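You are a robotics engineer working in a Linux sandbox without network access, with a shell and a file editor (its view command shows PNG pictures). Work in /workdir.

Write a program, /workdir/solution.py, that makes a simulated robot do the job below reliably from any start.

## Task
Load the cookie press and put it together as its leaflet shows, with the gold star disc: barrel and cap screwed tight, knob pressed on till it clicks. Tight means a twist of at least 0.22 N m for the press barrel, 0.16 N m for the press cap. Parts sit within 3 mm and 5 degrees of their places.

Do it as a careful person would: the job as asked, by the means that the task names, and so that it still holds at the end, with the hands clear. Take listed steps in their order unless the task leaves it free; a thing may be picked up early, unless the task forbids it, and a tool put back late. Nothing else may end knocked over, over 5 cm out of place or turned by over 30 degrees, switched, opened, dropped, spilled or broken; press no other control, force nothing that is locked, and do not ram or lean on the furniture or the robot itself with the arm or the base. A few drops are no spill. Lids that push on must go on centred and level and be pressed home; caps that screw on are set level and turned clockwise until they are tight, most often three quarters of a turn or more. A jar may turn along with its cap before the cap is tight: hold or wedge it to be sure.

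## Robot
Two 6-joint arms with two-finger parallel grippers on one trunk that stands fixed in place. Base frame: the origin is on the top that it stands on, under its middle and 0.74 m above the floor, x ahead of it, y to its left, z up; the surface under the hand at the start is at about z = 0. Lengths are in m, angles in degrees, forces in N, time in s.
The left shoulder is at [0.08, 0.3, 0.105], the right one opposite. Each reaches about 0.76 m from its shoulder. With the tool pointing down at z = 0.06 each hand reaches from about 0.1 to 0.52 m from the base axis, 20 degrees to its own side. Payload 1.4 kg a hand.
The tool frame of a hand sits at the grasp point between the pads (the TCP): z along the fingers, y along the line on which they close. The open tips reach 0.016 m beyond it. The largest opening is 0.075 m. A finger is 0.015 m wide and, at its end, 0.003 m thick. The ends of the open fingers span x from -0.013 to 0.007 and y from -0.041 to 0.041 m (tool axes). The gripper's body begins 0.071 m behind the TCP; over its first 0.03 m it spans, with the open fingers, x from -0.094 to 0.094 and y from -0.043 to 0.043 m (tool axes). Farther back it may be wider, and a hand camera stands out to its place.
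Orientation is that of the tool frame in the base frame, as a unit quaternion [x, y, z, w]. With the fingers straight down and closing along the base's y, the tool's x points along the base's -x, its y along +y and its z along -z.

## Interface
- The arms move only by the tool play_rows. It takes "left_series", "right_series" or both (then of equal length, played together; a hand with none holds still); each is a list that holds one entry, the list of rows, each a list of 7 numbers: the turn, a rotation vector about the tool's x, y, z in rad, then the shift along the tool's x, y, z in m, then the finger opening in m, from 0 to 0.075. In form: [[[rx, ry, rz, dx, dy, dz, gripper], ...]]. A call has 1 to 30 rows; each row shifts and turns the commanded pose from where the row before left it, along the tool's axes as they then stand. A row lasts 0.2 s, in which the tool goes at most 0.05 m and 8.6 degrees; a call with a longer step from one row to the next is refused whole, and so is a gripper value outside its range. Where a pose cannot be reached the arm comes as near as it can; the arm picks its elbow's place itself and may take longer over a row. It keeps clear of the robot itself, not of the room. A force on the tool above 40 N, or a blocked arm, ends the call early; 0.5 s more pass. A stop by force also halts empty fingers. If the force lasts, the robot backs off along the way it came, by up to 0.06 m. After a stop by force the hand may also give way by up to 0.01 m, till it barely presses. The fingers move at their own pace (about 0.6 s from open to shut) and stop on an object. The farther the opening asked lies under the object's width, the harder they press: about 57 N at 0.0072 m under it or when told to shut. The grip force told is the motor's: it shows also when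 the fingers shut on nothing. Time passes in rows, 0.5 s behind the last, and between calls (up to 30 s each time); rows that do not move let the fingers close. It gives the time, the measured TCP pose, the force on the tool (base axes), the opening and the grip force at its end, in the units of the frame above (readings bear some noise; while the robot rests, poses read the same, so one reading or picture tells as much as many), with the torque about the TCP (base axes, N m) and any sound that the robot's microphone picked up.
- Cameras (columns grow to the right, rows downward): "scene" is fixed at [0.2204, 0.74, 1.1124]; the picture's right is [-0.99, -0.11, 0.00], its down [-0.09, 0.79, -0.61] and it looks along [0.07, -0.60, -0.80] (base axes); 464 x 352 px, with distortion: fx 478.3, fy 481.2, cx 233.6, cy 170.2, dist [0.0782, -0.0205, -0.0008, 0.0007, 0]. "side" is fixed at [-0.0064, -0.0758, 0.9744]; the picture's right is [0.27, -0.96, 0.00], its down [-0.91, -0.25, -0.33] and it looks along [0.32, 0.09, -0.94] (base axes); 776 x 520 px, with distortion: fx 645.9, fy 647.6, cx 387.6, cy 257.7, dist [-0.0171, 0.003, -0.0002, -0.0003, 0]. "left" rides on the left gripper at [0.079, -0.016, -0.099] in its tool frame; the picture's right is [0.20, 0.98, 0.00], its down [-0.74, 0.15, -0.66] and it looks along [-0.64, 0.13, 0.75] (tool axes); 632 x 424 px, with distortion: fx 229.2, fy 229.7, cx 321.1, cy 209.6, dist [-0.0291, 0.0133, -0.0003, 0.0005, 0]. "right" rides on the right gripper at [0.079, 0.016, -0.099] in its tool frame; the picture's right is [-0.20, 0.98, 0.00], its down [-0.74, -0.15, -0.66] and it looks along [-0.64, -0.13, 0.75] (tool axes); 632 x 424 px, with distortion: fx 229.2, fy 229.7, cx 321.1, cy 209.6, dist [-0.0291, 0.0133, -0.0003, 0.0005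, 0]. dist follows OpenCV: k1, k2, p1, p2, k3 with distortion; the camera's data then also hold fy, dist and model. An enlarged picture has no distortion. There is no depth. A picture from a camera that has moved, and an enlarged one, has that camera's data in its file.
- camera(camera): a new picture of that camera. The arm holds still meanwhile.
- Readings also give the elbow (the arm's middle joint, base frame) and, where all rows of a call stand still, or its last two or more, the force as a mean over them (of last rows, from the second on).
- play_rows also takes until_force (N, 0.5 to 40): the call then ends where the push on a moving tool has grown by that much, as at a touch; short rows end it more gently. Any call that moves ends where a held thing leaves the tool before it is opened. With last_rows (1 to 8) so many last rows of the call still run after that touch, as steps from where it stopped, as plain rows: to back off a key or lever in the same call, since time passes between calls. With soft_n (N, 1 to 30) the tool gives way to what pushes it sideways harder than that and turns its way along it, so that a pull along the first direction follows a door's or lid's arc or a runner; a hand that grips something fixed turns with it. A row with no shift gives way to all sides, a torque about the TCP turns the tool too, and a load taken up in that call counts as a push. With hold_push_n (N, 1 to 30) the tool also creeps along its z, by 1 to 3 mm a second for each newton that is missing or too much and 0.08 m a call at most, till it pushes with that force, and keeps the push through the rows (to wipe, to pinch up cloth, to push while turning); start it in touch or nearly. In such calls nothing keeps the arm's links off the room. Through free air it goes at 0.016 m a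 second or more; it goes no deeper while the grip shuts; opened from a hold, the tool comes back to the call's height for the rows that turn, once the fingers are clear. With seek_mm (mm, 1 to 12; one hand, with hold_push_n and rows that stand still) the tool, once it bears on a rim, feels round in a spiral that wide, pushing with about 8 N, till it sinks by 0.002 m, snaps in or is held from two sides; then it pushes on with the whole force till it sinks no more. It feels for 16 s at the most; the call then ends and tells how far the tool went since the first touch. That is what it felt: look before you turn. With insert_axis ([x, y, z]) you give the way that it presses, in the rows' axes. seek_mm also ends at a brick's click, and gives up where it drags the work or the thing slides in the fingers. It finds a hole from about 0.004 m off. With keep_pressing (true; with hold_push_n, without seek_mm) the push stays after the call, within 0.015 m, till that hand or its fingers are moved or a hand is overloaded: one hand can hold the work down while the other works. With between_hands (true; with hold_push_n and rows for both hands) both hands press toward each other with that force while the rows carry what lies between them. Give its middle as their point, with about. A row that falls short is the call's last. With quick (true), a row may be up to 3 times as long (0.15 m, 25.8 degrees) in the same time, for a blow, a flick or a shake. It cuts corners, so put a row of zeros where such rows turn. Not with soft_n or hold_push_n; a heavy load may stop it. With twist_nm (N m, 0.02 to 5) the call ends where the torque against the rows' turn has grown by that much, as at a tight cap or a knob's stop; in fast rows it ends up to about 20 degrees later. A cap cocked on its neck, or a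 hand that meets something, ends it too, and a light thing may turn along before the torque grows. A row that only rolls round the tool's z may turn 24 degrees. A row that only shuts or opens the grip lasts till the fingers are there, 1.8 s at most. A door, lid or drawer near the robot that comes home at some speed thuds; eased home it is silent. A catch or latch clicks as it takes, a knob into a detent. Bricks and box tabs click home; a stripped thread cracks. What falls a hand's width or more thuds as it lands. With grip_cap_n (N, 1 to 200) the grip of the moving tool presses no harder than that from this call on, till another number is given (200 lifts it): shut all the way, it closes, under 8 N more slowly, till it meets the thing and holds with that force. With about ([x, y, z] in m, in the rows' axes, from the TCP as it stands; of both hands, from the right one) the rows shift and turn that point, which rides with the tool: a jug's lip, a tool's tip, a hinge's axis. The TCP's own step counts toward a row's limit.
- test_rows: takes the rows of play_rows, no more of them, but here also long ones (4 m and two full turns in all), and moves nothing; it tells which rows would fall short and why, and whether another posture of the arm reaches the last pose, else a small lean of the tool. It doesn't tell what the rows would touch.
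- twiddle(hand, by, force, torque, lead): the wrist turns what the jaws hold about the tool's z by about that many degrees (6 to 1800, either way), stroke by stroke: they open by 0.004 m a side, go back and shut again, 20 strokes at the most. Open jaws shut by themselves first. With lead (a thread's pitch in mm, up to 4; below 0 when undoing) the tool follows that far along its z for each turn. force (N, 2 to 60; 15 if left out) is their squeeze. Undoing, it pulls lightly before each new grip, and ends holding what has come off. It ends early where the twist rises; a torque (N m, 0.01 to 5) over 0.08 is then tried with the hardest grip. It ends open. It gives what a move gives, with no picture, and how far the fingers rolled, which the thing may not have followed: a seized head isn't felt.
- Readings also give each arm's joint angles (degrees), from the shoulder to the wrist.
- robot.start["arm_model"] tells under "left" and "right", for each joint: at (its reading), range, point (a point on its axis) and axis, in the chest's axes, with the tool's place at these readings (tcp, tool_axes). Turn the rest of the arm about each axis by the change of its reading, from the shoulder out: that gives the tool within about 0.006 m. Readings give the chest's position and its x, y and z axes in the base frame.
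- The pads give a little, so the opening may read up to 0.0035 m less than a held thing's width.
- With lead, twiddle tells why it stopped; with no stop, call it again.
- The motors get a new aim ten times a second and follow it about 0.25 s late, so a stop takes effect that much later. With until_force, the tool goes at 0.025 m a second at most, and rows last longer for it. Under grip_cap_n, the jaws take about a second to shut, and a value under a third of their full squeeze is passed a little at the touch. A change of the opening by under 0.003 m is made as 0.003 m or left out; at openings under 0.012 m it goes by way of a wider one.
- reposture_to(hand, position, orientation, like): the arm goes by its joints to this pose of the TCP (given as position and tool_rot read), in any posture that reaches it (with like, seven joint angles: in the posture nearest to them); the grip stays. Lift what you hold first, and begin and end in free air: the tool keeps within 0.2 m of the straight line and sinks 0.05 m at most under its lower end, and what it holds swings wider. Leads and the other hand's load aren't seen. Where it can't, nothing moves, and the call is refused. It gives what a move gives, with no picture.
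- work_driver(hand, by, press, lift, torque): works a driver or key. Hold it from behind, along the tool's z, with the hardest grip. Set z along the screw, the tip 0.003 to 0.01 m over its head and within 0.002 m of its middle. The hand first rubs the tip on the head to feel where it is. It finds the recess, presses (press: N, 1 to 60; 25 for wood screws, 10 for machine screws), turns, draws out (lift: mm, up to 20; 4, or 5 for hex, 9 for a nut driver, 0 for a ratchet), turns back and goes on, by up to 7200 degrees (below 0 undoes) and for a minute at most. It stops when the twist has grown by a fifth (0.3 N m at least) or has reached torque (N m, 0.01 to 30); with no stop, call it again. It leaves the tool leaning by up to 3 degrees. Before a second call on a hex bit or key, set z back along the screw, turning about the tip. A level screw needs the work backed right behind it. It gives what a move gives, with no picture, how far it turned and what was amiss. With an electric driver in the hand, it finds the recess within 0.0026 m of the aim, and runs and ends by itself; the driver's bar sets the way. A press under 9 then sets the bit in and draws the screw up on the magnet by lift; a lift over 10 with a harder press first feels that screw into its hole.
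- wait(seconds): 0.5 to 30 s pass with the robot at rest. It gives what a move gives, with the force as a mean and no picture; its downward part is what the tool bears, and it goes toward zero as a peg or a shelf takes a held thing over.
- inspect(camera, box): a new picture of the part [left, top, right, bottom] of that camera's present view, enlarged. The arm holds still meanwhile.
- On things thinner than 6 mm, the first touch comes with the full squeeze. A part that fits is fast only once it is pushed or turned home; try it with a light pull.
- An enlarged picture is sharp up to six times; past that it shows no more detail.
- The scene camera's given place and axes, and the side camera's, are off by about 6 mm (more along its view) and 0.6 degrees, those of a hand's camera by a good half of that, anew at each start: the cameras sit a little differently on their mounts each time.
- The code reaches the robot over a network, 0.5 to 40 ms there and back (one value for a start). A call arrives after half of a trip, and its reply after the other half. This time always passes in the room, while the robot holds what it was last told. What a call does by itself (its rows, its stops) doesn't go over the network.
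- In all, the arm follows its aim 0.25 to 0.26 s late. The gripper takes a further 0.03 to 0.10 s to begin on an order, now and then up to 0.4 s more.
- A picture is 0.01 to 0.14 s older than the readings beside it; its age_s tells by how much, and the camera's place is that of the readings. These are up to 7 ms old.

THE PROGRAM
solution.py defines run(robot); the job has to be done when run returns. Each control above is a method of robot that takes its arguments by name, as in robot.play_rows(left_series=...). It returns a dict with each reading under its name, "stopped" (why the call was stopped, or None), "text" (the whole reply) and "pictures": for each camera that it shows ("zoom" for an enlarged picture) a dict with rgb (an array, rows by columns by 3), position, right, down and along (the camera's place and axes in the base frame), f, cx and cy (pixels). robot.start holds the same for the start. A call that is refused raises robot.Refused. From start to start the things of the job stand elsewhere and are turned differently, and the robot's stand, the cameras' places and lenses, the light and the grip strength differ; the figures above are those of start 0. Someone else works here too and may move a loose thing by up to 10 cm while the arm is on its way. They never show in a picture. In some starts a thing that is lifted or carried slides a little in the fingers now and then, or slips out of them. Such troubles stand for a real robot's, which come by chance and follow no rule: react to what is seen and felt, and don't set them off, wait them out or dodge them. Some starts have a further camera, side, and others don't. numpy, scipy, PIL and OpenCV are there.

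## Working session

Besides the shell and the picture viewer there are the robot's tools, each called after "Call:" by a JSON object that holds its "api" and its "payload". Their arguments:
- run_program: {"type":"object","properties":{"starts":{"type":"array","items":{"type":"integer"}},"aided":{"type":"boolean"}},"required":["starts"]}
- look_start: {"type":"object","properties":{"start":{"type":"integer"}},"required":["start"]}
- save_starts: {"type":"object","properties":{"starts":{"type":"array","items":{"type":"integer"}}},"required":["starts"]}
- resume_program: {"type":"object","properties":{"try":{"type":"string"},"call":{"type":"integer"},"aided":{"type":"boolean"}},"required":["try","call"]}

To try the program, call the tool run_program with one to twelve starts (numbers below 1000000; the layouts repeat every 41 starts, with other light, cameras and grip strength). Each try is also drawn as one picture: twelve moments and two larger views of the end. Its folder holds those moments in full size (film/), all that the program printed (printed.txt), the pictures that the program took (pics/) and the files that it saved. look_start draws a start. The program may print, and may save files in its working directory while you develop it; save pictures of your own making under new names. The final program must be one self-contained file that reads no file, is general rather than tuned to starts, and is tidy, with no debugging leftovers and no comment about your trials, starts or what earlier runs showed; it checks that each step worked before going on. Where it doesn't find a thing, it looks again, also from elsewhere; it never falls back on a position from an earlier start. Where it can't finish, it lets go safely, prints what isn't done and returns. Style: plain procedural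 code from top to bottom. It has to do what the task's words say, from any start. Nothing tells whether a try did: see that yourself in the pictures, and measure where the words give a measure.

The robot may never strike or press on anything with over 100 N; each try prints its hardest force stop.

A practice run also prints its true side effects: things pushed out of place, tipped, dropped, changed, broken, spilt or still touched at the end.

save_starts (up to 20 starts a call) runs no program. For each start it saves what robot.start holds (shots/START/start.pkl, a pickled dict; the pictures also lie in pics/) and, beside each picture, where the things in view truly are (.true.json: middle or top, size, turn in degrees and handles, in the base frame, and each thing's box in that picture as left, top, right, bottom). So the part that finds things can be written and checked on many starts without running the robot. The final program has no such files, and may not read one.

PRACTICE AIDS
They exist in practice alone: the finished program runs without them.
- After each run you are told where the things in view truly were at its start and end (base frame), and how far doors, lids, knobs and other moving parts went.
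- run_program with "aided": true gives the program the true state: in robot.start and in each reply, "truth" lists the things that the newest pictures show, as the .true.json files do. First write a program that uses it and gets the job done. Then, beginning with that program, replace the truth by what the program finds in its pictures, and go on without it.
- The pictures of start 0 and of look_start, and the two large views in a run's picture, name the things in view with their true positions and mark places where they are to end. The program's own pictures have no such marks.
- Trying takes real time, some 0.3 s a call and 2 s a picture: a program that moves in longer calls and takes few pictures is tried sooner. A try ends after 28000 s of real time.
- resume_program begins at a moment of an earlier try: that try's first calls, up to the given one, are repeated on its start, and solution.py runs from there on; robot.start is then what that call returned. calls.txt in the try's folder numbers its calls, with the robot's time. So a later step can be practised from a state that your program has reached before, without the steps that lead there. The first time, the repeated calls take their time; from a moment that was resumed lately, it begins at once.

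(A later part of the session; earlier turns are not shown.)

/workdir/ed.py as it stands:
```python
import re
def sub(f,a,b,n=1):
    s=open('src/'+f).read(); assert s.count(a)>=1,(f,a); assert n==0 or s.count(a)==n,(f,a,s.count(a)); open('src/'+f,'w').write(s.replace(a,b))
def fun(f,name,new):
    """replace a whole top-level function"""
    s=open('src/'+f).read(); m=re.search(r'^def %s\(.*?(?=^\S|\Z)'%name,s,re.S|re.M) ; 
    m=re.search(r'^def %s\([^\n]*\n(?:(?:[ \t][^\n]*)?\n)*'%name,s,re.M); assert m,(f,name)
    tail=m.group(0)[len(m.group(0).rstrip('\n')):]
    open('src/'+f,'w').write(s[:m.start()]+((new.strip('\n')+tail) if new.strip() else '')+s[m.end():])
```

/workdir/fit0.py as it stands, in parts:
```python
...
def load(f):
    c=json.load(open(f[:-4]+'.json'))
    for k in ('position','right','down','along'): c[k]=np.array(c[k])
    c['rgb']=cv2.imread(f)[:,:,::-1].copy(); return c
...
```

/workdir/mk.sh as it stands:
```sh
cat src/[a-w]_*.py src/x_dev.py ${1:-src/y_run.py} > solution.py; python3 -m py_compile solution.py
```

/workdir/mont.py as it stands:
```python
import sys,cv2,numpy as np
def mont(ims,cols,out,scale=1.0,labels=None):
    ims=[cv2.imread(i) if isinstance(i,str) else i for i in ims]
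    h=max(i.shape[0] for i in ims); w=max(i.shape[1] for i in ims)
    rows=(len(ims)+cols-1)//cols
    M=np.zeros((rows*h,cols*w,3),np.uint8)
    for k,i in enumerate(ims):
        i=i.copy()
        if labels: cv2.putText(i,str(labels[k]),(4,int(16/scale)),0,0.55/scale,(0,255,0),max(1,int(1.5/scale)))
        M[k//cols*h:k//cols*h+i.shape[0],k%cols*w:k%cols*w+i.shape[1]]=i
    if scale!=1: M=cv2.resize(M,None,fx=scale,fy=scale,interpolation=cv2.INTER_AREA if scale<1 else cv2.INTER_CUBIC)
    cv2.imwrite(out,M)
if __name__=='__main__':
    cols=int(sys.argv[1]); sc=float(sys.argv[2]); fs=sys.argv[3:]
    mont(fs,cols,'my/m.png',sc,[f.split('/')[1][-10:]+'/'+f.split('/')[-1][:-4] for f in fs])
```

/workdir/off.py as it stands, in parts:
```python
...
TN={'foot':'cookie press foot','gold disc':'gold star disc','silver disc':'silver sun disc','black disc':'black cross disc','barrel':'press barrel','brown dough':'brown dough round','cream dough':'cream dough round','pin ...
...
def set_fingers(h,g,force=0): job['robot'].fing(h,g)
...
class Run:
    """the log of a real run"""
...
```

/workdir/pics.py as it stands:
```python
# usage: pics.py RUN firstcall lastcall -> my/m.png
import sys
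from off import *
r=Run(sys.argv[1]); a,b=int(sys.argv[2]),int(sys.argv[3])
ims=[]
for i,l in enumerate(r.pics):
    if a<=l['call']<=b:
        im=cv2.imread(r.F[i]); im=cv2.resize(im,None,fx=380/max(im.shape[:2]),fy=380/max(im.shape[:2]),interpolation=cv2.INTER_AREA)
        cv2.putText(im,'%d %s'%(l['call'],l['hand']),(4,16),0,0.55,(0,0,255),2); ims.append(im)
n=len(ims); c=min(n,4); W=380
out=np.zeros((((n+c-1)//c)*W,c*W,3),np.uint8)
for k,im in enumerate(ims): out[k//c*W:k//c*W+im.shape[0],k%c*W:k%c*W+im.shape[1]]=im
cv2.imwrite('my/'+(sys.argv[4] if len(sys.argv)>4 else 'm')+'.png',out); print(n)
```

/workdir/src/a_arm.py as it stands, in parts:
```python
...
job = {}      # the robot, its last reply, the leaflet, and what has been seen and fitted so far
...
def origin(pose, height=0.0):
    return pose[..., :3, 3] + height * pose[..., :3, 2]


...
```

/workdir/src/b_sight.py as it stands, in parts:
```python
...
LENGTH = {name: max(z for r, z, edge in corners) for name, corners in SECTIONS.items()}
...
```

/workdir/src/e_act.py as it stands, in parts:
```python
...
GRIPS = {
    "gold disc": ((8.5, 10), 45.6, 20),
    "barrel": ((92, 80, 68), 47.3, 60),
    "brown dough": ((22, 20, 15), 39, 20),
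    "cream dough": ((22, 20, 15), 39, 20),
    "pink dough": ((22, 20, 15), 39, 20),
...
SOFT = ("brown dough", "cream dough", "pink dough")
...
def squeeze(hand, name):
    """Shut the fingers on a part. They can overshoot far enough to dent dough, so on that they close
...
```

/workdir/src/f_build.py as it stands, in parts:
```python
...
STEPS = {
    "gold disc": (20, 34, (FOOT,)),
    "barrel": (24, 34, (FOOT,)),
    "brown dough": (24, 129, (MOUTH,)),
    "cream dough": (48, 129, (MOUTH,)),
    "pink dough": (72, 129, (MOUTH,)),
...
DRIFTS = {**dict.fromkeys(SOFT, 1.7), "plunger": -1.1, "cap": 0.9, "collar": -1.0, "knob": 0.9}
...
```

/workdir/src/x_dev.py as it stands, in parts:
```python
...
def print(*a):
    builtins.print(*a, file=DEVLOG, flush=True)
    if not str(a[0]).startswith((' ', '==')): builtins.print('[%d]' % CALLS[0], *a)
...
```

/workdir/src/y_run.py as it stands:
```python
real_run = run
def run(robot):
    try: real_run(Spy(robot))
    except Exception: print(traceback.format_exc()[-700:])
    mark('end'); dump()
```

Call:
{"api": "resume_program", "payload": {"try": "044_start27", "call": 362}}

```text
start 27: the program ran to its end; ended at 1480 s after 1055 calls; force stops 0; side effects: press cocoa broken; press vanilla broken; picture: runs/063_start27/film.png
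truly, at the start (base frame, m): cookie press foot middle [0.342, -0.05, 0.017], turned -55.0 degrees; gold star disc middle [0.292, 0.121, 0.02], turned -91.0 degrees; brown dough round middle [0.233, 0.262, 0.017], turned 171.0 degrees; cream dough round middle [0.331, 0.205, 0.022], turned 27.0 degrees; pink dough round middle [0.304, 0.288, 0.012], turned -84.0 degrees; press plunger middle [0.454, -0.296, 0.042], turned -106.0 degrees; orange stop collar middle [0.3, -0.28, 0.017], turned -90.0 degrees; press barrel middle [0.215, -0.097, 0.029], turned 96.0 degrees; press cap middle [0.349, -0.194, 0.018], turned -135.0 degrees; plunger knob middle [0.207, -0.339, 0.015], turned 43.0 degrees; press parts board middle [0.305, -0.23, 0.005], turned -90.0 degrees; black cross disc middle [0.374, 0.12, 0.02], turned -91.0 degrees; dough board middle [0.293, 0.161, 0.009], turned -91.0 degrees; silver sun disc middle [0.21, 0.122, 0.02], turned -91.0 degrees; cookie press leaflet middle [0.559, -0.006, 0.133], turned -87.0 degrees
truly, at the end (base frame, m): cookie press foot middle [0.344, -0.046, 0.017], turned -70.0 degrees; gold star disc middle [0.344, -0.045, 0.022], turned -127.0 degrees; brown dough round middle [0.234, 0.267, 0.012], turned 174.0 degrees; cream dough round middle [0.335, 0.202, 0.022], turned 29.0 degrees; pink dough round middle [0.305, 0.287, 0.012], turned -88.0 degrees; press plunger middle [0.454, -0.296, 0.042], turned -106.0 degrees; orange stop collar middle [0.3, -0.28, 0.017], turned -90.0 degrees; press barrel middle [0.344, -0.046, 0.076], turned -128.0 degrees; press cap middle [0.349, -0.194, 0.018], turned -135.0 degrees; plunger knob middle [0.207, -0.339, 0.015], turned 43.0 degrees; dough board middle [0.293, 0.16,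 0.009], turned -91.0 degrees; silver sun disc middle [0.211, 0.121, 0.02], turned -91.0 degrees; black cross disc middle [0.374, 0.119, 0.02], turned -91.0 degrees; press parts board middle [0.305, -0.23, 0.005], turned -90.0 degrees; cookie press leaflet middle [0.559, -0.006, 0.133], turned -87.0 degrees
brown dough A closings 60 w 31.7 gap-w [-2.9  -2.58 -0.98 -0.58  0.3 ] force [0.   0.03 0.43 2.37 2.87] events [(1, 0.8), (5, 0.7), (10, 0.9), (20, 0.9), (26, 0.9), (42, 0.6), (45, 1.1), (48, 0.7), (51, 0.8), (54, 0.9), (58, 0.9)]
cream dough B closings 60 w 31.0 gap-w [-3.24 -3.01 -1.68 -1.41 -0.26] force [0.03 0.43 1.3  2.5  2.8 ] events [(0, 0.9), (3, 1.3), (9, 1.0), (16, 1.0), (33, 1.0)]
pink dough C closings 60 w 36.9 gap-w [-1.41 -1.05 -0.81 -0.51 -0.07] force [0.   0.07 0.43 0.6  0.97] events []
```

```bash
cd /workdir && grep "> br" runs/063_start27/dev.txt | head -12| cut -c1-150;  grep "> cr" runs/063_start27/dev.txt | head -11 | cut -c1-150; grep "> pi" runs/063_start27/dev.txt | awk 'NR<4||NR%8==0' | cut -c1-150
```

```text
  > br 0 w 38.6 est 38.6 40.9/0.0(0.9) 38.6/0.0(1.3) 38.6/0.0(0.9) 38.6/0.1(0.9) 38.6/0.0(0.9)
  > br 1 w 38.6 est 37.8 40.6/0.0(0.9) 38.6/0.1(1.3) 38.6/0.2(0.9) 36.8/1.2(0.9) 36.8/0.9(1.1)
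  > br 2 w 37.8 est 38.1 40.9/0.1(0.9) 35.4/1.7(0.9) 35.4/2.4(1.0) 35.4/2.2(0.9) 35.4/2.0(0.9)
  > br 3 w 37.9 est 37.9 40.3/0.1(0.9) 36.5/1.2(1.3) 36.5/1.2(0.9) 36.5/0.8(0.9) 36.5/1.3(0.9)
  > br 4 w 37.9 est 38.0 40.6/0.0(0.9) 36.8/1.0!(1.0) 36.8/1.0(0.9) 36.8/0.6(0.9) 36.8/1.3(0.9)
  > br 5 w 37.9 est 37.2 40.9/0.0(0.9) 37.1/0.0(1.3) 37.1/0.1(0.9) 37.1/0.2(0.9) 37.1/0.0(0.9)
  > br 6 w 36.8 est 36.9 39.1/0.1(0.9) 36.8/0.0(1.3) 36.8/0.0(0.9) 36.8/0.1(0.9) 36.8/0.1(0.9)
  > br 7 w 36.8 est 38.9 39.7/0.0(0.9) 36.2/1.9(5.6) 36.2/2.2(0.9) 36.2/1.8(0.9) 36.2/2.4(0.9)
  > br 8 w 37.4 est 38.6 40.3/0.0(0.9) 36.5/2.0(1.3) 36.5/1.6(0.9) 36.5/2.1(0.9) 36.5/1.4(0.9)
  > br 9 w 37.8 est 37.1 40.3/0.0(0.9) 36.5/0.0(1.3) 36.5/0.6(0.9) 36.5/0.4(0.9) 36.5/0.5(0.9)
  > br 10 w 37.6 est 36.7 40.6/0.0(0.9) 36.5/0.1(1.2) 36.5/0.0(0.9) 36.5/0.2(0.9) 36.5/0.2(0.9)
  > br 11 w 36.2 est 35.7 38.6/0.0(0.9) 33.6/2.3(1.2) 33.3/2.0(0.9) 33.3/1.6(0.9) 33.3/2.2(0.9)
  > cr 0 w 38.6 est 37.7 40.3/0.1(0.9) 37.4/0.1(1.3) 37.4/0.5(0.9) 37.4/0.0(0.9) 37.4/0.2(0.9)
  > cr 1 w 37.1 est 37.2 39.4/0.0(1.0) 34.2/1.8(0.7) 34.5/2.4(0.9) 34.5/2.1(0.9) 34.5/2.0(0.9)
  > cr 2 w 37.1 est 37.1 39.4/0.1(1.0) 35.7/0.6!(0.9) 35.7/1.2(0.9) 35.7/1.1(0.9) 35.7/1.1(1.0)
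  > cr 3 w 37.1 est 35.9 39.7/0.0(0.9) 35.4/0.0(1.2) 35.4/0.2(0.9) 35.4/0.2(0.9) 35.4/0.7(0.9)
  > cr 4 w 35.9 est 35.8 37.4/0.1(0.9) 32.8/2.6(1.2) 32.8/2.1(0.9) 32.8/2.2(0.9) 32.8/3.0(0.9)
  > cr 5 w 35.9 est 36.4 38.0/0.0(0.9) 34.2/2.1(1.2) 34.2/1.8(0.9) 34.2/1.6(0.9) 34.2/1.8(0.9)
  > cr 6 w 36.0 est 36.2 38.0/0.0(0.9) 34.2/1.5!(0.9) 34.5/1.5(0.9) 34.5/1.3(0.9) 34.5/1.4(0.9)
  > cr 7 w 36.1 est 35.3 38.3/0.0(0.9) 34.5/0.4!(0.9) 34.5/0.4(0.9) 34.5/1.0(0.9) 34.5/0.6(0.9)
  > cr 8 w 35.9 est 35.2 37.4/0.0(0.9) 33.9/0.0(1.3) 34.2/0.6(0.9) 34.2/1.0(0.9) 34.2/0.9(0.9)
  > cr 9 w 35.7 est 34.7 38.0/0.2(1.0) 34.2/0.6(1.2) 34.2/0.6(0.9) 34.2/0.3(0.9) 34.2/0.2(0.9)
  > cr 10 w 34.7 est 35.1 37.1/0.1(1.0) 31.9/1.8!(0.8) 31.9/2.7(0.9) 31.9/2.6(0.9) 31.9/2.5(0.9)
  > pi 0 w 38.6 est 38.3 38.9/0.0(1.6) 37.4/0.0(1.5) 37.7/0.6(0.9) 37.7/0.8(0.9)
  > pi 1 w 38.5 est 38.2 37.7/0.7(5.5) 37.7/0.2(0.9) 37.7/0.5(1.0) 37.7/0.4(0.9)
  > pi 2 w 38.5 est 38.4 37.7/0.5(5.5) 37.7/0.9(0.9) 37.7/0.2(0.9) 37.7/0.6(1.0)
  > pi 7 w 38.5 est 38.3 38.0/0.0(5.6) 38.0/0.0(0.9) 38.0/0.6(0.9) 38.0/0.2(0.9)
  > pi 15 w 38.5 est 38.1 38.0/0.1(0.9) 38.0/0.1(0.9) 38.0/0.1(0.9) 38.0/0.1(0.9)
  > pi 23 w 37.9 est 37.9 37.1/0.0(1.7) 37.1/0.4(0.9) 37.1/0.7(0.9) 37.1/0.7(0.9)
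  > pi 31 w 37.6 est 37.2 36.5/0.1(1.5) 36.8/0.2(0.9) 36.8/0.5(0.9) 36.8/0.3(1.0)
  > pi 39 w 37.3 est 36.5 36.0/0.1(1.3) 36.0/0.1(0.9) 36.0/0.9(1.0) 36.0/0.2(0.9)
  > pi 47 w 37.0 est 36.9 36.2/0.2(5.5) 36.2/0.8(0.9) 36.2/0.4(1.0) 36.2/0.5(0.9)
  > pi 55 w 36.9 est 36.9 36.8/0.1(1.7) 36.8/0.0(0.9) 36.8/0.1(1.0) 36.8/0.1(0.9)
```

```bash
cd /workdir && python3 - <<'E'
from ed import *
fun('e_act.py','squeeze','''def squeeze(hand, name):
    """Shut the fingers on a part. They can overshoot far enough to dent dough, so on that they close
    by a short last step, and only till it just bears on them."""
    width, force = GRIPS[name][1:]
    if name not in SOFT:
        set_fingers(hand, 0, force)
        return
    for squash in (2.3, 2.4, 3.1):
        set_fingers(hand, width - squash + 3.6)
        set_fingers(hand, width - squash, force)
        if job["reply"][hand + "_grasp_force"] > 0.4:
            break
''')
E
cat t49.py; python3 t49.py 056_start41 056_start43 056_start46 056_start66 056_start70
cat > t50.py <<'E'
from off import *
# aim bias: true (part - foot) against the estimate, along / across the view
S={}
for d in sys.argv[1:]:
    R=Run(d); L=pickle.load(open(R.d+'log.pkl','rb')); P={l['call']:l for l in R.pics}
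    for c,name,level,held,press,axis,away,top in L['aims']:
        if level>STEPS[name][1]+13: continue
        T={}
        for cc in (c-1,c):
            for t in (P[cc]['truth'] or []) if cc in P else []: T[t['name']]=np.array(t['centre'])*1000
        ref='press plunger' if name in('cap','collar','knob') else 'press barrel' if name not in('gold disc','barrel') else 'cookie press foot'
        if TN[name] not in T or ref not in T: continue
        true=T[TN[name]]-T[ref]; est=origin(held,LENGTH[name]/2)-(origin(press,top)+(level+LENGTH[name]/2-top)*axis)
        e=true-est; S.setdefault(name,[]).append((e@away,e@np.cross(Z,away)))
for n,v in S.items(): v=np.array(v); print(n.ljust(12),len(v),'true-est along/across',v.mean(0),'sd',v.std(0),'drift',DRIFTS.get(n,0))
E
python3 t50.py 056_start41 056_start43 056_start46 056_start66 056_start70 056_start68
```

```text
# how far the hand is pushed along the view while a part is lowered onto the press
from off import *
import re
out={}
for d in sys.argv[1:]:
    r=Run(d); M={m[1]:m[0] for m in r.marks}; txt=open(r.d+'dev.txt').read()
    parts=re.split(r'== call \d+ ([a-z ]+?) cpu \d+\n',txt)
    for body,name in zip(parts[0::2],parts[1::2]):
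        if name not in STEPS: continue
        m=re.search(r'aim [^\n]*\n  lower ([\d.]+) \[([^\]]*)\]',body)
        if not m: continue
        mv=np.array(m.group(2).split(),float)
        a=max([c for c in M.values() if c<M[name]])
        P=[l for l in r.pics if a<l['call']<=M[name] and 'aim' in l['by']]
        l=P[1]; h=l['hand']; T=true_links(h,l['q'],USUAL_ERROR)[3]
        away=unit((origin(T@l['held'][1])-origin(T@MOUNT[h]))*[1,1,0])
        out.setdefault(name,[]).append((mv@away,mv@np.cross(Z,away),-mv[2]-float(m.group(1)),h=='left'))
for n,v in out.items():
    v=np.array(v); print(n.ljust(12),'away %.2f +- %.2f side %.2f +- %.2f short %.1f'%(v[:,0].mean(),v[:,0].std(),v[:,1].mean(),v[:,1].std(),v[:,2].mean()),' '.join('%.1f'%x for x in v[:,0]))
gold disc    away 0.25 +- 0.48 side -0.34 +- 0.82 short 0.1 0.9 -0.1 -0.2 -0.1 0.8
barrel       away -0.34 +- 0.40 side 0.00 +- 0.27 short -3.9 -0.8 -0.1 0.3 -0.7 -0.4
brown dough  away 0.20 +- 0.90 side 0.39 +- 0.33 short 0.7 -0.5 -0.2 -0.1 2.0 -0.1
cream dough  away -0.11 +- 0.47 side -0.19 +- 0.76 short 0.1 0.7 -0.1 -0.4 -0.0 -0.7
pink dough   away -0.12 +- 0.85 side -0.36 +- 0.38 short 0.3 0.1 -1.0 0.2 1.2 -1.1
plunger      away 0.13 +- 0.38 side 0.38 +- 0.60 short -2.8 0.6 0.1 -0.2 -0.4 0.5
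cap          away -0.72 +- 0.63 side 0.34 +- 0.71 short -5.7 -1.5 0.4 -0.7 -1.2 -0.6
collar       away -0.01 +- 0.70 side 0.45 +- 1.02 short -3.8 0.7 -0.1 -1.3 0.2 0.5
knob         away 0.48 +- 0.73 side 0.10 +- 0.52 short -6.7 1.3 1.2 -0.7 0.6 -0.0
gold disc    15 true-est along/across [ 0.34 -0.03] sd [0.48 0.37] drift 0
barrel       19 true-est along/across [-0.76  0.22] sd [0.69 0.26] drift 0
brown dough  14 true-est along/across [ 0.82 -0.26] sd [1.23 0.43] drift 1.7
cream dough  10 true-est along/across [1.65 0.1 ] sd [0.37 0.29] drift 1.7
pink dough   11 true-est along/across [ 1.22 -0.03] sd [1.18 0.44] drift 1.7
plunger      19 true-est along/across [-0.34  0.16] sd [0.37 0.29] drift -1.1
cap          12 true-est along/across [1.13 0.01] sd [0.65 0.39] drift 0.9
collar       13 true-est along/across [ 0.55 -0.  ] sd [0.4  0.33] drift -1.0
knob         17 true-est along/across [1.05 0.24] sd [1.03 0.48] drift 0.9
```

```bash
cd /workdir && cat >> t50.py <<'E'
for n in SOFT: print(n,np.array(S[n])[:,0].round(1))
E
python3 t50.py 056_start41 056_start43 056_start46 056_start66 056_start70 056_start68 | tail -3; sh mk.sh
```

```text
brown dough [ 1.4  1.6  2.4  1.7  1.1  1.5  1.4  1.3 -0.8 -1.1 -1.4 -0.9  1.6  1.7]
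cream dough [2.1 1.6 2.3 1.7 1.  1.5 1.9 1.1 1.8 1.5]
pink dough [ 1.6  1.   1.9  2.4  1.   0.8  1.2 -0.6 -1.1  2.6  2.6]
```

Call:
{"api": "run_program", "payload": {"starts": [68,41,60,52,59,63], "aided": true}}

```text
start 68: the program ran to its end; ended at 977 s after 903 calls; force stops 0; side effects: none; picture: runs/064_start68/film.png
truly, at the start (base frame, m): cookie press foot middle [0.342, -0.05, 0.017], turned -55.0 degrees; gold star disc middle [0.292, 0.121, 0.02], turned -91.0 degrees; brown dough round middle [0.233, 0.262, 0.017], turned 171.0 degrees; cream dough round middle [0.331, 0.205, 0.022], turned 27.0 degrees; pink dough round middle [0.304, 0.288, 0.012], turned -84.0 degrees; press plunger middle [0.454, -0.296, 0.042], turned -106.0 degrees; orange stop collar middle [0.3, -0.28, 0.017], turned -90.0 degrees; press barrel middle [0.215, -0.097, 0.029], turned 96.0 degrees; press cap middle [0.349, -0.194, 0.018], turned -135.0 degrees; plunger knob middle [0.207, -0.339, 0.015], turned 43.0 degrees; press parts board middle [0.305, -0.23, 0.005], turned -90.0 degrees; black cross disc middle [0.374, 0.12, 0.02], turned -91.0 degrees; dough board middle [0.293, 0.161, 0.009], turned -91.0 degrees; silver sun disc middle [0.21, 0.122, 0.02], turned -91.0 degrees; cookie press leaflet middle [0.559, -0.006, 0.133], turned -87.0 degrees
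truly, at the end (base frame, m): cookie press foot middle [0.36, -0.038, 0.017], turned -176.0 degrees; gold star disc middle [0.361, -0.039, 0.022], turned 133.0 degrees; brown dough round middle [0.36, -0.037, 0.036], turned 46.0 degrees; cream dough round middle [0.361, -0.037, 0.06], turned 25.0 degrees; pink dough round middle [0.361, -0.037, 0.084], turned -96.0 degrees; press plunger middle [0.36, -0.038, 0.137], turned -68.0 degrees; orange stop collar middle [0.36, -0.037, 0.142], turned -11.0 degrees; press barrel middle [0.36, -0.038, 0.076], turned 62.0 degrees; press cap middle [0.36, -0.038, 0.127], turned 49.0 degrees; plunger knob middle [0.36, -0.038, 0.183], turned -158.0 degrees; press parts board middle [0.305, -0.23, 0.005], turned -90.0 degrees; dough board middle [0.293, 0.161, 0.009], turned -91.0 degrees; silver sun disc middle [0.21, 0.122, 0.02], turned -91.0 degrees; black cross disc middle [0.374, 0.12, 0.02], turned -91.0 degrees
[903] the cookie press is loaded and put together

start 41: the program ran to its end; ended at 1005 s after 938 calls; force stops 0; side effects: none; picture: runs/064_start41/film.png
truly, at the start (base frame, m): cookie press foot middle [0.348, -0.004, 0.017], turned -41.0 degrees; gold star disc middle [0.355, 0.18, 0.02], turned -90.0 degrees; brown dough round middle [0.489, 0.265, 0.019], turned -69.0 degrees; cream dough round middle [0.387, 0.241, 0.022], turned -175.0 degrees; pink dough round middle [0.454, -0.054, 0.012], turned -29.0 degrees; press plunger middle [0.492, -0.292, 0.042], turned 124.0 degrees; orange stop collar middle [0.313, -0.225, 0.017], turned -96.0 degrees; press barrel middle [0.426, -0.222, 0.036], turned 176.0 degrees; press cap middle [0.341, -0.157, 0.018], turned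 19.0 degrees; plunger knob middle [0.241, -0.082, 0.015], turned 135.0 degrees; dough board middle [0.355, 0.22, 0.009], turned -90.0 degrees; black cross disc middle [0.437, 0.18, 0.02], turned -90.0 degrees; press parts board middle [0.349, -0.182, 0.005], turned -90.0 degrees; silver sun disc middle [0.273, 0.18, 0.02], turned -90.0 degrees; cookie press leaflet middle [0.608, -0.014, 0.133], turned -92.0 degrees
truly, at the end (base frame, m): cookie press foot middle [0.358, 0.021, 0.017], turned 168.0 degrees; gold star disc middle [0.36, 0.021, 0.022], turned 106.0 degrees; brown dough round middle [0.359, 0.021, 0.036], turned -154.0 degrees; cream dough round middle [0.359, 0.02, 0.06], turned 96.0 degrees; pink dough round middle [0.359, 0.021, 0.084], turned -47.0 degrees; press plunger middle [0.358, 0.021, 0.137], turned 129.0 degrees; orange stop collar middle [0.358, 0.021, 0.142], turned -88.0 degrees; press barrel middle [0.358, 0.021, 0.076], turned -177.0 degrees; press cap middle [0.358, 0.021, 0.127], turned 180.0 degrees; plunger knob middle [0.358, 0.021, 0.183], turned 118.0 degrees; dough board middle [0.355, 0.22, 0.009], turned -90.0 degrees; silver sun disc middle [0.273, 0.18, 0.02], turned -90.0 degrees; press parts board middle [0.349, -0.182, 0.005], turned -90.0 degrees; black cross disc middle [0.437, 0.18, 0.02], turned -90.0 degrees; yellow t-shirt middle [0.147, -0.794, 0.026], its own corners (two of the hem, then the upper outer ends) [[0.033, -0.815, 0.002], [0.114, -0.815, 0.001], [0.165, -0.737, 0.004], [0.151, -0.799, 0.027]], the middle of its top edge [0.058, -0.759, 0.004], 23% lying open
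[938] the cookie press is loaded and put together

start 60: the program ran to its end; ended at 1038 s after 897 calls; force stops 0; side effects: none; picture: runs/064_start60/film.png
truly, at the start (base frame, m): cookie press foot middle [0.258, -0.111, 0.017], turned -164.0 degrees; gold star disc middle [0.323, 0.03, 0.02], turned -87.0 degrees; brown dough round middle [0.24, 0.146, 0.022], turned -173.0 degrees; cream dough round middle [0.318, 0.109, 0.022], turned -87.0 degrees; pink dough round middle [0.408, 0.181, 0.012], turned -171.0 degrees; press plunger middle [0.361, -0.436, 0.042], turned -23.0 degrees; orange stop collar middle [0.3, -0.38, 0.017], turned -90.0 degrees; press barrel middle [0.425, -0.209, 0.03], turned 61.0 degrees; press cap middle [0.342, -0.3, 0.018], turned 3.0 degrees; plunger knob middle [0.174, -0.223, 0.016], turned 132.0 degrees; press parts board middle [0.305, -0.33, 0.005], turned -90.0 degrees; cookie press leaflet middle [0.577, -0.13, 0.133], turned -90.0 degrees; dough board middle [0.32, 0.07, 0.009], turned -87.0 degrees; black cross disc middle [0.404, 0.035, 0.02], turned -87.0 degrees; silver sun disc middle [0.241, 0.025, 0.02], turned -87.0 degrees
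truly, at the end (base frame, m): cookie press foot middle [0.256, -0.111, 0.017], turned 134.0 degrees; gold star disc middle [0.256, -0.11, 0.022], turned -173.0 degrees; brown dough round middle [0.257, -0.11, 0.036], turned 131.0 degrees; cream dough round middle [0.257, -0.11, 0.06], turned -136.0 degrees; pink dough round middle [0.255, -0.11, 0.084], turned 112.0 degrees; press plunger middle [0.255, -0.111, 0.137], turned 27.0 degrees; orange stop collar middle [0.256, -0.111, 0.142], turned -15.0 degrees; press barrel middle [0.256, -0.111, 0.076], turned -55.0 degrees; press cap middle [0.256, -0.111, 0.127], turned -162.0 degrees; plunger knob middle [0.255, -0.111, 0.183], turned -58.0 degrees; press parts board middle [0.305, -0.33, 0.005], turned -90.0 degrees; dough board middle [0.32, 0.07, 0.009], turned -87.0 degrees; cookie press leaflet middle [0.577, -0.13, 0.133], turned -90.0 degrees; silver sun disc middle [0.241, 0.025, 0.02], turned -87.0 degrees; black cross disc middle [0.404, 0.035, 0.02], turned -87.0 degrees
[897] the cookie press is loaded and put together

start 52: the program ran to its end; ended at 960 s after 891 calls; force stops 0; side effects: none; picture: runs/064_start52/film.png
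truly, at the start (base frame, m): cookie press foot middle [0.278, -0.062, 0.017], turned 28.0 degrees; gold star disc middle [0.305, 0.13, 0.02], turned -90.0 degrees; brown dough round middle [0.462, 0.271, 0.012], turned -10.0 degrees; cream dough round middle [0.305, 0.21, 0.022], turned -90.0 degrees; pink dough round middle [0.139, 0.192, 0.012], turned -177.0 degrees; press plunger middle [0.208, -0.312, 0.052], turned -20.0 degrees; orange stop collar middle [0.354, -0.262, 0.017], turned -82.0 degrees; press barrel middle [0.284, -0.349, 0.03], turned -53.0 degrees; press cap middle [0.267, -0.218, 0.018], turned 9.0 degrees; plunger knob middle [0.139, -0.22, 0.015], turned -2.0 degrees; press parts board middle [0.305, -0.23, 0.005], turned -90.0 degrees; dough board middle [0.305, 0.17, 0.009], turned -90.0 degrees; black cross disc middle [0.387, 0.13, 0.02], turned -90.0 degrees; silver sun disc middle [0.223, 0.13, 0.02], turned -90.0 degrees; cookie press leaflet middle [0.578, -0.054, 0.133], turned -90.0 degrees
truly, at the end (base frame, m): cookie press foot middle [0.264, -0.047, 0.017], turned -89.0 degrees; gold star disc middle [0.264, -0.048, 0.022], turned 136.0 degrees; brown dough round middle [0.264, -0.048, 0.036], turned -78.0 degrees; cream dough round middle [0.265, -0.048, 0.06], turned -149.0 degrees; pink dough round middle [0.265, -0.048, 0.084], turned 107.0 degrees; press plunger middle [0.263, -0.047, 0.137], turned 80.0 degrees; orange stop collar middle [0.264, -0.047, 0.142], turned -40.0 degrees; press barrel middle [0.264, -0.047, 0.076], turned -155.0 degrees; press cap middle [0.264, -0.047, 0.127], turned -176.0 degrees; plunger knob middle [0.263, -0.047, 0.183], turned 145.0 degrees; press parts board middle [0.305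, -0.23, 0.005], turned -90.0 degrees; dough board middle [0.305, 0.17, 0.009], turned -90.0 degrees; silver sun disc middle [0.223, 0.13, 0.02], turned -90.0 degrees; black cross disc middle [0.387, 0.13, 0.02], turned -90.0 degrees
[445] trouble: the right hand did not get there: out of reach
[891] the cookie press is loaded and put together

start 59: the program ran to its end; ended at 959 s after 921 calls; force stops 0; side effects: none; picture: runs/064_start59/film.png
truly, at the start (base frame, m): cookie press foot middle [0.356, 0.022, 0.017], turned 59.0 degrees; gold star disc middle [0.336, 0.17, 0.02], turned -93.0 degrees; brown dough round middle [0.213, 0.118, 0.018], turned 174.0 degrees; cream dough round middle [0.34, 0.25, 0.022], turned -93.0 degrees; pink dough round middle [0.352, -0.074, 0.012], turned 15.0 degrees; press plunger middle [0.458, -0.247, 0.052], turned -72.0 degrees; orange stop collar middle [0.318, -0.222, 0.017], turned 8.0 degrees; press barrel middle [0.241, 0.051, 0.026], turned -84.0 degrees; press cap middle [0.348, -0.146, 0.018], turned -86.0 degrees; plunger knob middle [0.413, -0.115, 0.025], turned 94.0 degrees; dough board middle [0.338, 0.21, 0.009], turned -93.0 degrees; black cross disc middle [0.418, 0.166, 0.02], turned -93.0 degrees; press parts board middle [0.355, -0.181, 0.005], turned -86.0 degrees; silver sun disc middle [0.254, 0.174, 0.02], turned -93.0 degrees; cookie press leaflet middle [0.621, 0.033, 0.133], turned -89.0 degrees
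truly, at the end (base frame, m): cookie press foot middle [0.379, 0.02, 0.017], turned 111.0 degrees; gold star disc middle [0.378, 0.019, 0.022], turned -53.0 degrees; brown dough round middle [0.38, 0.02, 0.036], turned -158.0 degrees; cream dough round middle [0.379, 0.02, 0.06], turned -116.0 degrees; pink dough round middle [0.38, 0.02, 0.084], turned -38.0 degrees; press plunger middle [0.379, 0.02, 0.137], turned -61.0 degrees; orange stop collar middle [0.379, 0.02, 0.142], turned 22.0 degrees; press barrel middle [0.379, 0.02, 0.076], turned -83.0 degrees; press cap middle [0.379, 0.02, 0.127], turned 76.0 degrees; plunger knob middle [0.379, 0.02, 0.183], turned 156.0 degrees; dough board middle [0.338, 0.21, 0.009], turned -93.0 degrees; silver sun disc middle [0.254, 0.174, 0.02], turned -93.0 degrees; press parts board middle [0.355, -0.181, 0.005], turned -86.0 degrees; black cross disc middle [0.418, 0.166, 0.02], turned -93.0 degrees; yellow t-shirt middle [0.147, -0.794, 0.026], its own corners (two of the hem, then the upper outer ends) [[0.033, -0.815, 0.002], [0.114, -0.815, 0.001], [0.165, -0.737, 0.004], [0.151, -0.799, 0.027]], the middle of its top edge [0.058, -0.759, 0.004], 23% lying open
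[921] the cookie press is loaded and put together

start 63: the program ran to its end; ended at 2757 s after 1778 calls; force stops 0; side effects: none; picture: runs/064_start63/film.png
truly, at the start (base frame, m): cookie press foot middle [0.315, -0.059, 0.017], turned 109.0 degrees; gold star disc middle [0.367, 0.079, 0.02], turned -89.0 degrees; brown dough round middle [0.455, 0.222, 0.017], turned 108.0 degrees; cream dough round middle [0.389, 0.166, 0.022], turned -16.0 degrees; pink dough round middle [0.261, 0.229, 0.012], turned 14.0 degrees; press plunger middle [0.493, -0.356, 0.052], turned 115.0 degrees; orange stop collar middle [0.34, -0.317, 0.017], turned -5.0 degrees; press barrel middle [0.274, -0.317, 0.034], turned 86.0 degrees; press cap middle [0.379, -0.252, 0.018], turned -91.0 degrees; plunger knob middle [0.287, -0.23, 0.025], turned 133.0 degrees; press parts board middle [0.383, -0.287, 0.005], turned -91.0 degrees; dough board middle [0.366, 0.119, 0.009], turned -89.0 degrees; black cross disc middle [0.449, 0.08, 0.02], turned -89.0 degrees; silver sun disc middle [0.285, 0.078, 0.02], turned -89.0 degrees; cookie press leaflet middle [0.624, -0.078, 0.133], turned -89.0 degrees
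truly, at the end (base frame, m): cookie press foot middle [0.315, -0.059, 0.017], turned 109.0 degrees; gold star disc middle [0.314, -0.059, 0.022], turned -89.0 degrees; brown dough round middle [0.455, 0.222, 0.017], turned 108.0 degrees; cream dough round middle [0.389, 0.166, 0.022], turned -16.0 degrees; pink dough round middle [0.261, 0.229, 0.012], turned 14.0 degrees; press plunger middle [0.493, -0.356, 0.052], turned 115.0 degrees; orange stop collar middle [0.34, -0.317, 0.017], turned -5.0 degrees; press barrel middle [0.374, 0.4, 0.026], turned -25.0 degrees; press cap middle [0.379, -0.252, 0.018], turned -91.0 degrees; plunger knob middle [0.287, -0.23, 0.025], turned 133.0 degrees; press parts board middle [0.383, -0.287, 0.005], turned -91.0 degrees; dough board middle [0.366, 0.119, 0.009], turned -89.0 degrees; silver sun disc middle [0.285, 0.078, 0.02], turned -89.0 degrees; black cross disc middle [0.449, 0.08, 0.02], turned -89.0 degrees
[133] trouble: the gold disc is not in the fingers
[133] trouble: the gold disc is not in the fingers
[213] trouble: the barrel is not in the fingers
[213] trouble: the barrel is not in the fingers
[326] trouble: the barrel is not in the fingers
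[327] trouble: the barrel is not in the fingers
[724] trouble: the barrel could not be picked up
[1064] trouble: the barrel could not be picked up
[1425] trouble: the barrel could not be picked up
[1774] trouble: the barrel could not be picked up
[1778] not done: barrel, brown dough, cream dough, pink dough, plunger, cap, collar, knob
```

```bash
cd /workdir && grep -v "^  aim\|^  press\|^  hole" runs/064_start63/dev.txt | head -95 | cut -c1-190
```

```text
== call 120 surveyed cpu 45
  plan gold disc ('left', [-34.0, 16.0, 109.0, 33.0, 1.0, -1.0], 24, 8) 3.0 0
  see gold disc 0.86 [-1.13  0.43  2.12] 0.4
  see gold disc 0.84 [ 0.04 -0.37  0.12] 0.1
  [132] stopped in row 5 (left hand): the held thing left the tool; the commanded pose is now the measured one | stopped in row 5 (left hand): the held thing left the tool; the commanded pos
trouble: the gold disc is not in the fingers
trouble: the gold disc is not in the fingers
  found gold disc [368.3   78.45  17.78] [-0.01  0.    1.  ] 0.85
  plan gold disc ('left', [-32.0, 11.0, 118.0, 23.0, 9.0, 12.0], 31, 8) 3.0 0
  see gold disc 0.84 [ 0.81  0.66 -0.23] 0.0
  see gold disc 0.82 [ 0.06  0.07 -0.43] 0.1
  lower 1.4 [ 0.33 -0.21 -1.39] [ 0.36 -0.39 -1.07 -0.02  0.01 -0.03] 1.0
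  height gold disc [315.64 -61.13   1.42] rest 0.81 0.40 [0. 0.] part 0.90 0.44 [1. 0.]
== call 172 gold disc cpu 50
  plan barrel None inf 0
  plan barrel ('right', [-6.0, 9.0, 115.0, 56.0, -1.0, 0.0], 90, 92) 7.8 0
  see barrel 0.61 [ 4.    1.05 -0.92] 1.9
  see barrel 0.62 [ 0.05 -0.23  0.22] 0.1
  lower 12.0 [ 0.23  0.33 -6.66] [ 0.12 -0.36 -4.32  0.01 -0.04 -0.03] 0.0
  stood barrel 0.56 [ 147.95 -190.99   25.15] [ 0.19  0.98 -0.01]
  plan barrel ('right', [70.0, 24.0, 106.0, 72.0, 6.0, -8.0], 68, 92) -1.7 0
  see barrel 0.51 [-0.91 -1.36  2.01] 0.9
  see barrel 0.51 [ 0.66 -0.62 -0.  ] 0.3
  [212] stopped in row 5 (right hand): the held thing left the tool; the commanded pose is now the measured one | stopped in row 5 (right hand): the held thing left the tool; the commanded p
trouble: the barrel is not in the fingers
trouble: the barrel is not in the fingers
  found barrel [ 187.63 -183.19   29.22] [ 0.15  0.99 -0.04] 0.57
  plan barrel ('right', [68.0, 28.0, 101.0, 73.0, 15.0, -8.0], 68, 92) -0.9 0
  see barrel 0.48 [-0.07 -0.12  0.79] 1.0
  found barrel [ 187.24 -182.92   28.87] [ 0.14  0.99 -0.04] 0.56
  plan barrel ('right', [69.0, 28.0, 101.0, 73.0, 15.0, -8.0], 68, 92) -0.9 0
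  see barrel 0.49 [ 0.77 -0.94 -0.4 ] 0.2
  see barrel 0.48 [0.43 0.05 1.87] 1.6
  held barrel 0.52 [84.9  -0.12 42.51] [-0.93 -0.01 -0.38] was [85.06 -0.21 42.2 ] gap 47.1
  held barrel 0.49 [84.92 -0.08 42.52] [-0.92 -0.01 -0.38] was [84.9  -0.12 42.51] gap 47.1
  held barrel 0.49 [84.93 -0.08 42.53] [-0.92 -0.01 -0.38] was [84.9  -0.12 42.51] gap 47.1
trouble: the barrel is not in the fingers
  held barrel 0.49 [84.88 -0.1  42.41] [-0.92 -0.01 -0.38] was [84.9  -0.12 42.51] gap 47.1
  held barrel 0.49 [84.88 -0.09 42.4 ] [-0.92 -0.01 -0.38] was [84.9  -0.12 42.51] gap 47.1
trouble: the barrel is not in the fingers
  found barrel [358.96 354.58  22.46] [ 0.42  0.91 -0.01] 0.56
  plan barrel ('left', [37.0, 41.0, 80.0, 73.0, 30.0, -21.0], 68, 80) 1.6 0
  see barrel 0.41 [-6.64 -1.27 -0.62] 1.7
  found barrel [353.02 354.73  26.2 ] [ 0.42  0.91 -0.02] 0.59
  plan barrel ('left', [36.0, 39.0, 83.0, 73.0, 29.0, -22.0], 68, 68) 4.5 0
  see barrel 0.43 [-0.86 -0.71  0.7 ] 1.0
  found barrel [353.58 355.54  25.44] [ 0.42  0.91 -0.02] 0.59
  plan barrel ('left', [36.0, 39.0, 83.0, 73.0, 29.0, -22.0], 68, 68) 4.1 0
  see barrel 0.44 [-1.53 -1.43  0.7 ] 1.1
  found barrel [353.51 354.62  25.34] [ 0.42  0.91 -0.02] 0.6
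  plan barrel ('left', [36.0, 39.0, 83.0, 73.0, 29.0, -22.0], 68, 68) 3.0 0
  see barrel 0.44 [-1.47 -0.5   0.73] 0.8
  found barrel [353.06 354.72  26.21] [ 0.42  0.91 -0.02] 0.61
  plan barrel ('left', [36.0, 39.0, 84.0, 73.0, 29.0, -22.0], 68, 68) 2.6 0
  see barrel 0.43 [-0.84 -0.56  0.82] 1.0
  found barrel [354.68 353.49  24.04] [ 0.43  0.9  -0.02] 0.59
  plan barrel ('left', [36.0, 40.0, 83.0, 73.0, 29.0, -22.0], 68, 68) 3.3 0
  see barrel 0.43 [-2.51  0.78  0.84] 0.9
  found barrel [352.28 353.09  20.62] [ 0.42  0.91 -0.02] 0.57
  plan barrel ('left', [38.0, 40.0, 83.0, 72.0, 32.0, -20.0], 68, 80) 1.0 0
  see barrel 0.45 [-0.04  0.31 -0.6 ] 1.6
  found barrel [352.48 352.77  20.23] [ 0.42  0.91 -0.02] 0.55
trouble: the barrel could not be picked up
  plan barrel ('left', [38.0, 40.0, 83.0, 72.0, 32.0, -20.0], 68, 80) 3.3 0
  see barrel 0.44 [-0.1   0.32 -0.5 ] 1.1
  found barrel [358.16 354.3   22.89] [ 0.41  0.91 -0.02] 0.55
  plan barrel ('left', [36.0, 39.0, 84.0, 71.0, 30.0, -23.0], 68, 68) 3.0 0
  see barrel 0.42 [-6.17 -0.17  1.02] 1.6
  found barrel [358.04 354.84  22.57] [ 0.42  0.91 -0.01] 0.57
  plan barrel ('left', [36.0, 39.0, 84.0, 71.0, 30.0, -22.0], 68, 68) 4.8 0
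  see barrel 0.41 [-5.76 -1.26 -0.32] 1.4
  found barrel [358.8  354.59  22.55] [ 0.41  0.91 -0.01] 0.54
  plan barrel ('left', [37.0, 41.0, 80.0, 73.0, 31.0, -21.0], 68, 80) 4.6 0
  see barrel 0.42 [-6.44 -0.46  0.35] 1.9
  found barrel [352.57 354.03  25.38] [ 0.43  0.9  -0.03] 0.59
  plan barrel ('left', [36.0, 39.0, 83.0, 73.0, 29.0, -22.0], 68, 68) 6.2 0
  see barrel 0.43 [-0.39  0.11  0.88] 0.9
  found barrel [352.9  354.13  24.89] [ 0.43  0.9  -0.02] 0.58
  plan barrel ('left', [36.0, 39.0, 83.0, 73.0, 29.0, -22.0], 68, 68) 3.8 0
  see barrel 0.45 [-0.52  0.19  0.6 ] 0.7
  found barrel [352.63 354.35  24.95] [ 0.42  0.91 -0.02] 0.58
  plan barrel ('left', [36.0, 39.0, 83.0, 73.0, 29.0, -22.0], 68, 68) 4.8 0
  see barrel 0.44 [-0.4  -0.41  0.78] 0.9
  found barrel [352.52 354.64  24.13] [ 0.42  0.9  -0.03] 0.59
trouble: the barrel could not be picked up
  plan barrel ('left', [36.0, 39.0, 83.0, 73.0, 29.0, -22.0], 68, 68) 2.8 0
  see barrel 0.43 [-0.21 -1.23 -0.55] 0.8
  found barrel [358.61 354.13  22.88] [ 0.41  0.91 -0.02] 0.55
  plan barrel ('left', [37.0, 41.0, 80.0, 73.0, 31.0, -21.0], 68, 80) 1.9 0
  see barrel 0.45 [-6.45 -2.13  0.06] 0.6
  found barrel [358.37 354.17  23.26] [ 0.42  0.91 -0.01] 0.54
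  plan barrel ('left', [37.0, 41.0, 80.0, 73.0, 31.0, -21.0], 68, 80) 2.1 0
  see barrel 0.44 [-6.38 -0.88  0.14] 0.2
  found barrel [358.64 354.63  22.45] [ 0.42  0.91 -0.01] 0.54
  plan barrel ('left', [36.0, 39.0, 84.0, 71.0, 30.0, -22.0], 68, 68) 2.9 0
```

```bash
cd /workdir && python3 pics.py 064_start63 316 345; grep "see barrel\|held barrel\|stood barrel" runs/04[1-4]*/dev.txt runs/056*/dev.txt runs/064*/dev.txt | grep -v start63 | awk '{print $2,$4}' | sort | uniq -c | awk '{printf "%s:%s×%s ", $2,$3,$1}'
```

```text
12
held:0.49×1 held:0.5×1 held:0.52×1 held:0.53×1 held:0.54×3 held:0.55×6 held:0.56×1 held:0.57×2 held:0.58×4 held:0.59×2 held:0.6×2 held:0.61×2 held:0.62×4 held:0.63×3 held:0.64×3 held:0.65×2 held:0.66×5 held:0.67×4 held:0.68×3 held:0.69×2 held:0.7×6 held:0.71×4 held:0.73×2 held:0.74×1 held:0.76×1 held:0.77×1 see:0.18×1 see:0.21×1 see:0.37×1 see:0.49×1 see:0.51×5 see:0.52×3 see:0.54×4 see:0.55×7 see:0.56×6 see:0.57×5 see:0.58×10 see:0.59×6 see:0.6×10 see:0.61×10 see:0.62×7 see:0.63×6 see:0.64×13 see:0.65×27 see:0.66×14 see:0.67×6 see:0.68×6 see:0.69×8 see:0.7×1 see:0.71×1 see:0.73×1 stood:0.54×1 stood:0.56×2 stood:0.58×1 stood:0.61×3 stood:0.62×1 stood:0.63×7 stood:0.64×4 stood:0.65×4 stood:0.66×7 stood:0.67×2 stood:0.68×4 stood:0.69×1 stood:0.7×3 stood:0.71×1 
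```

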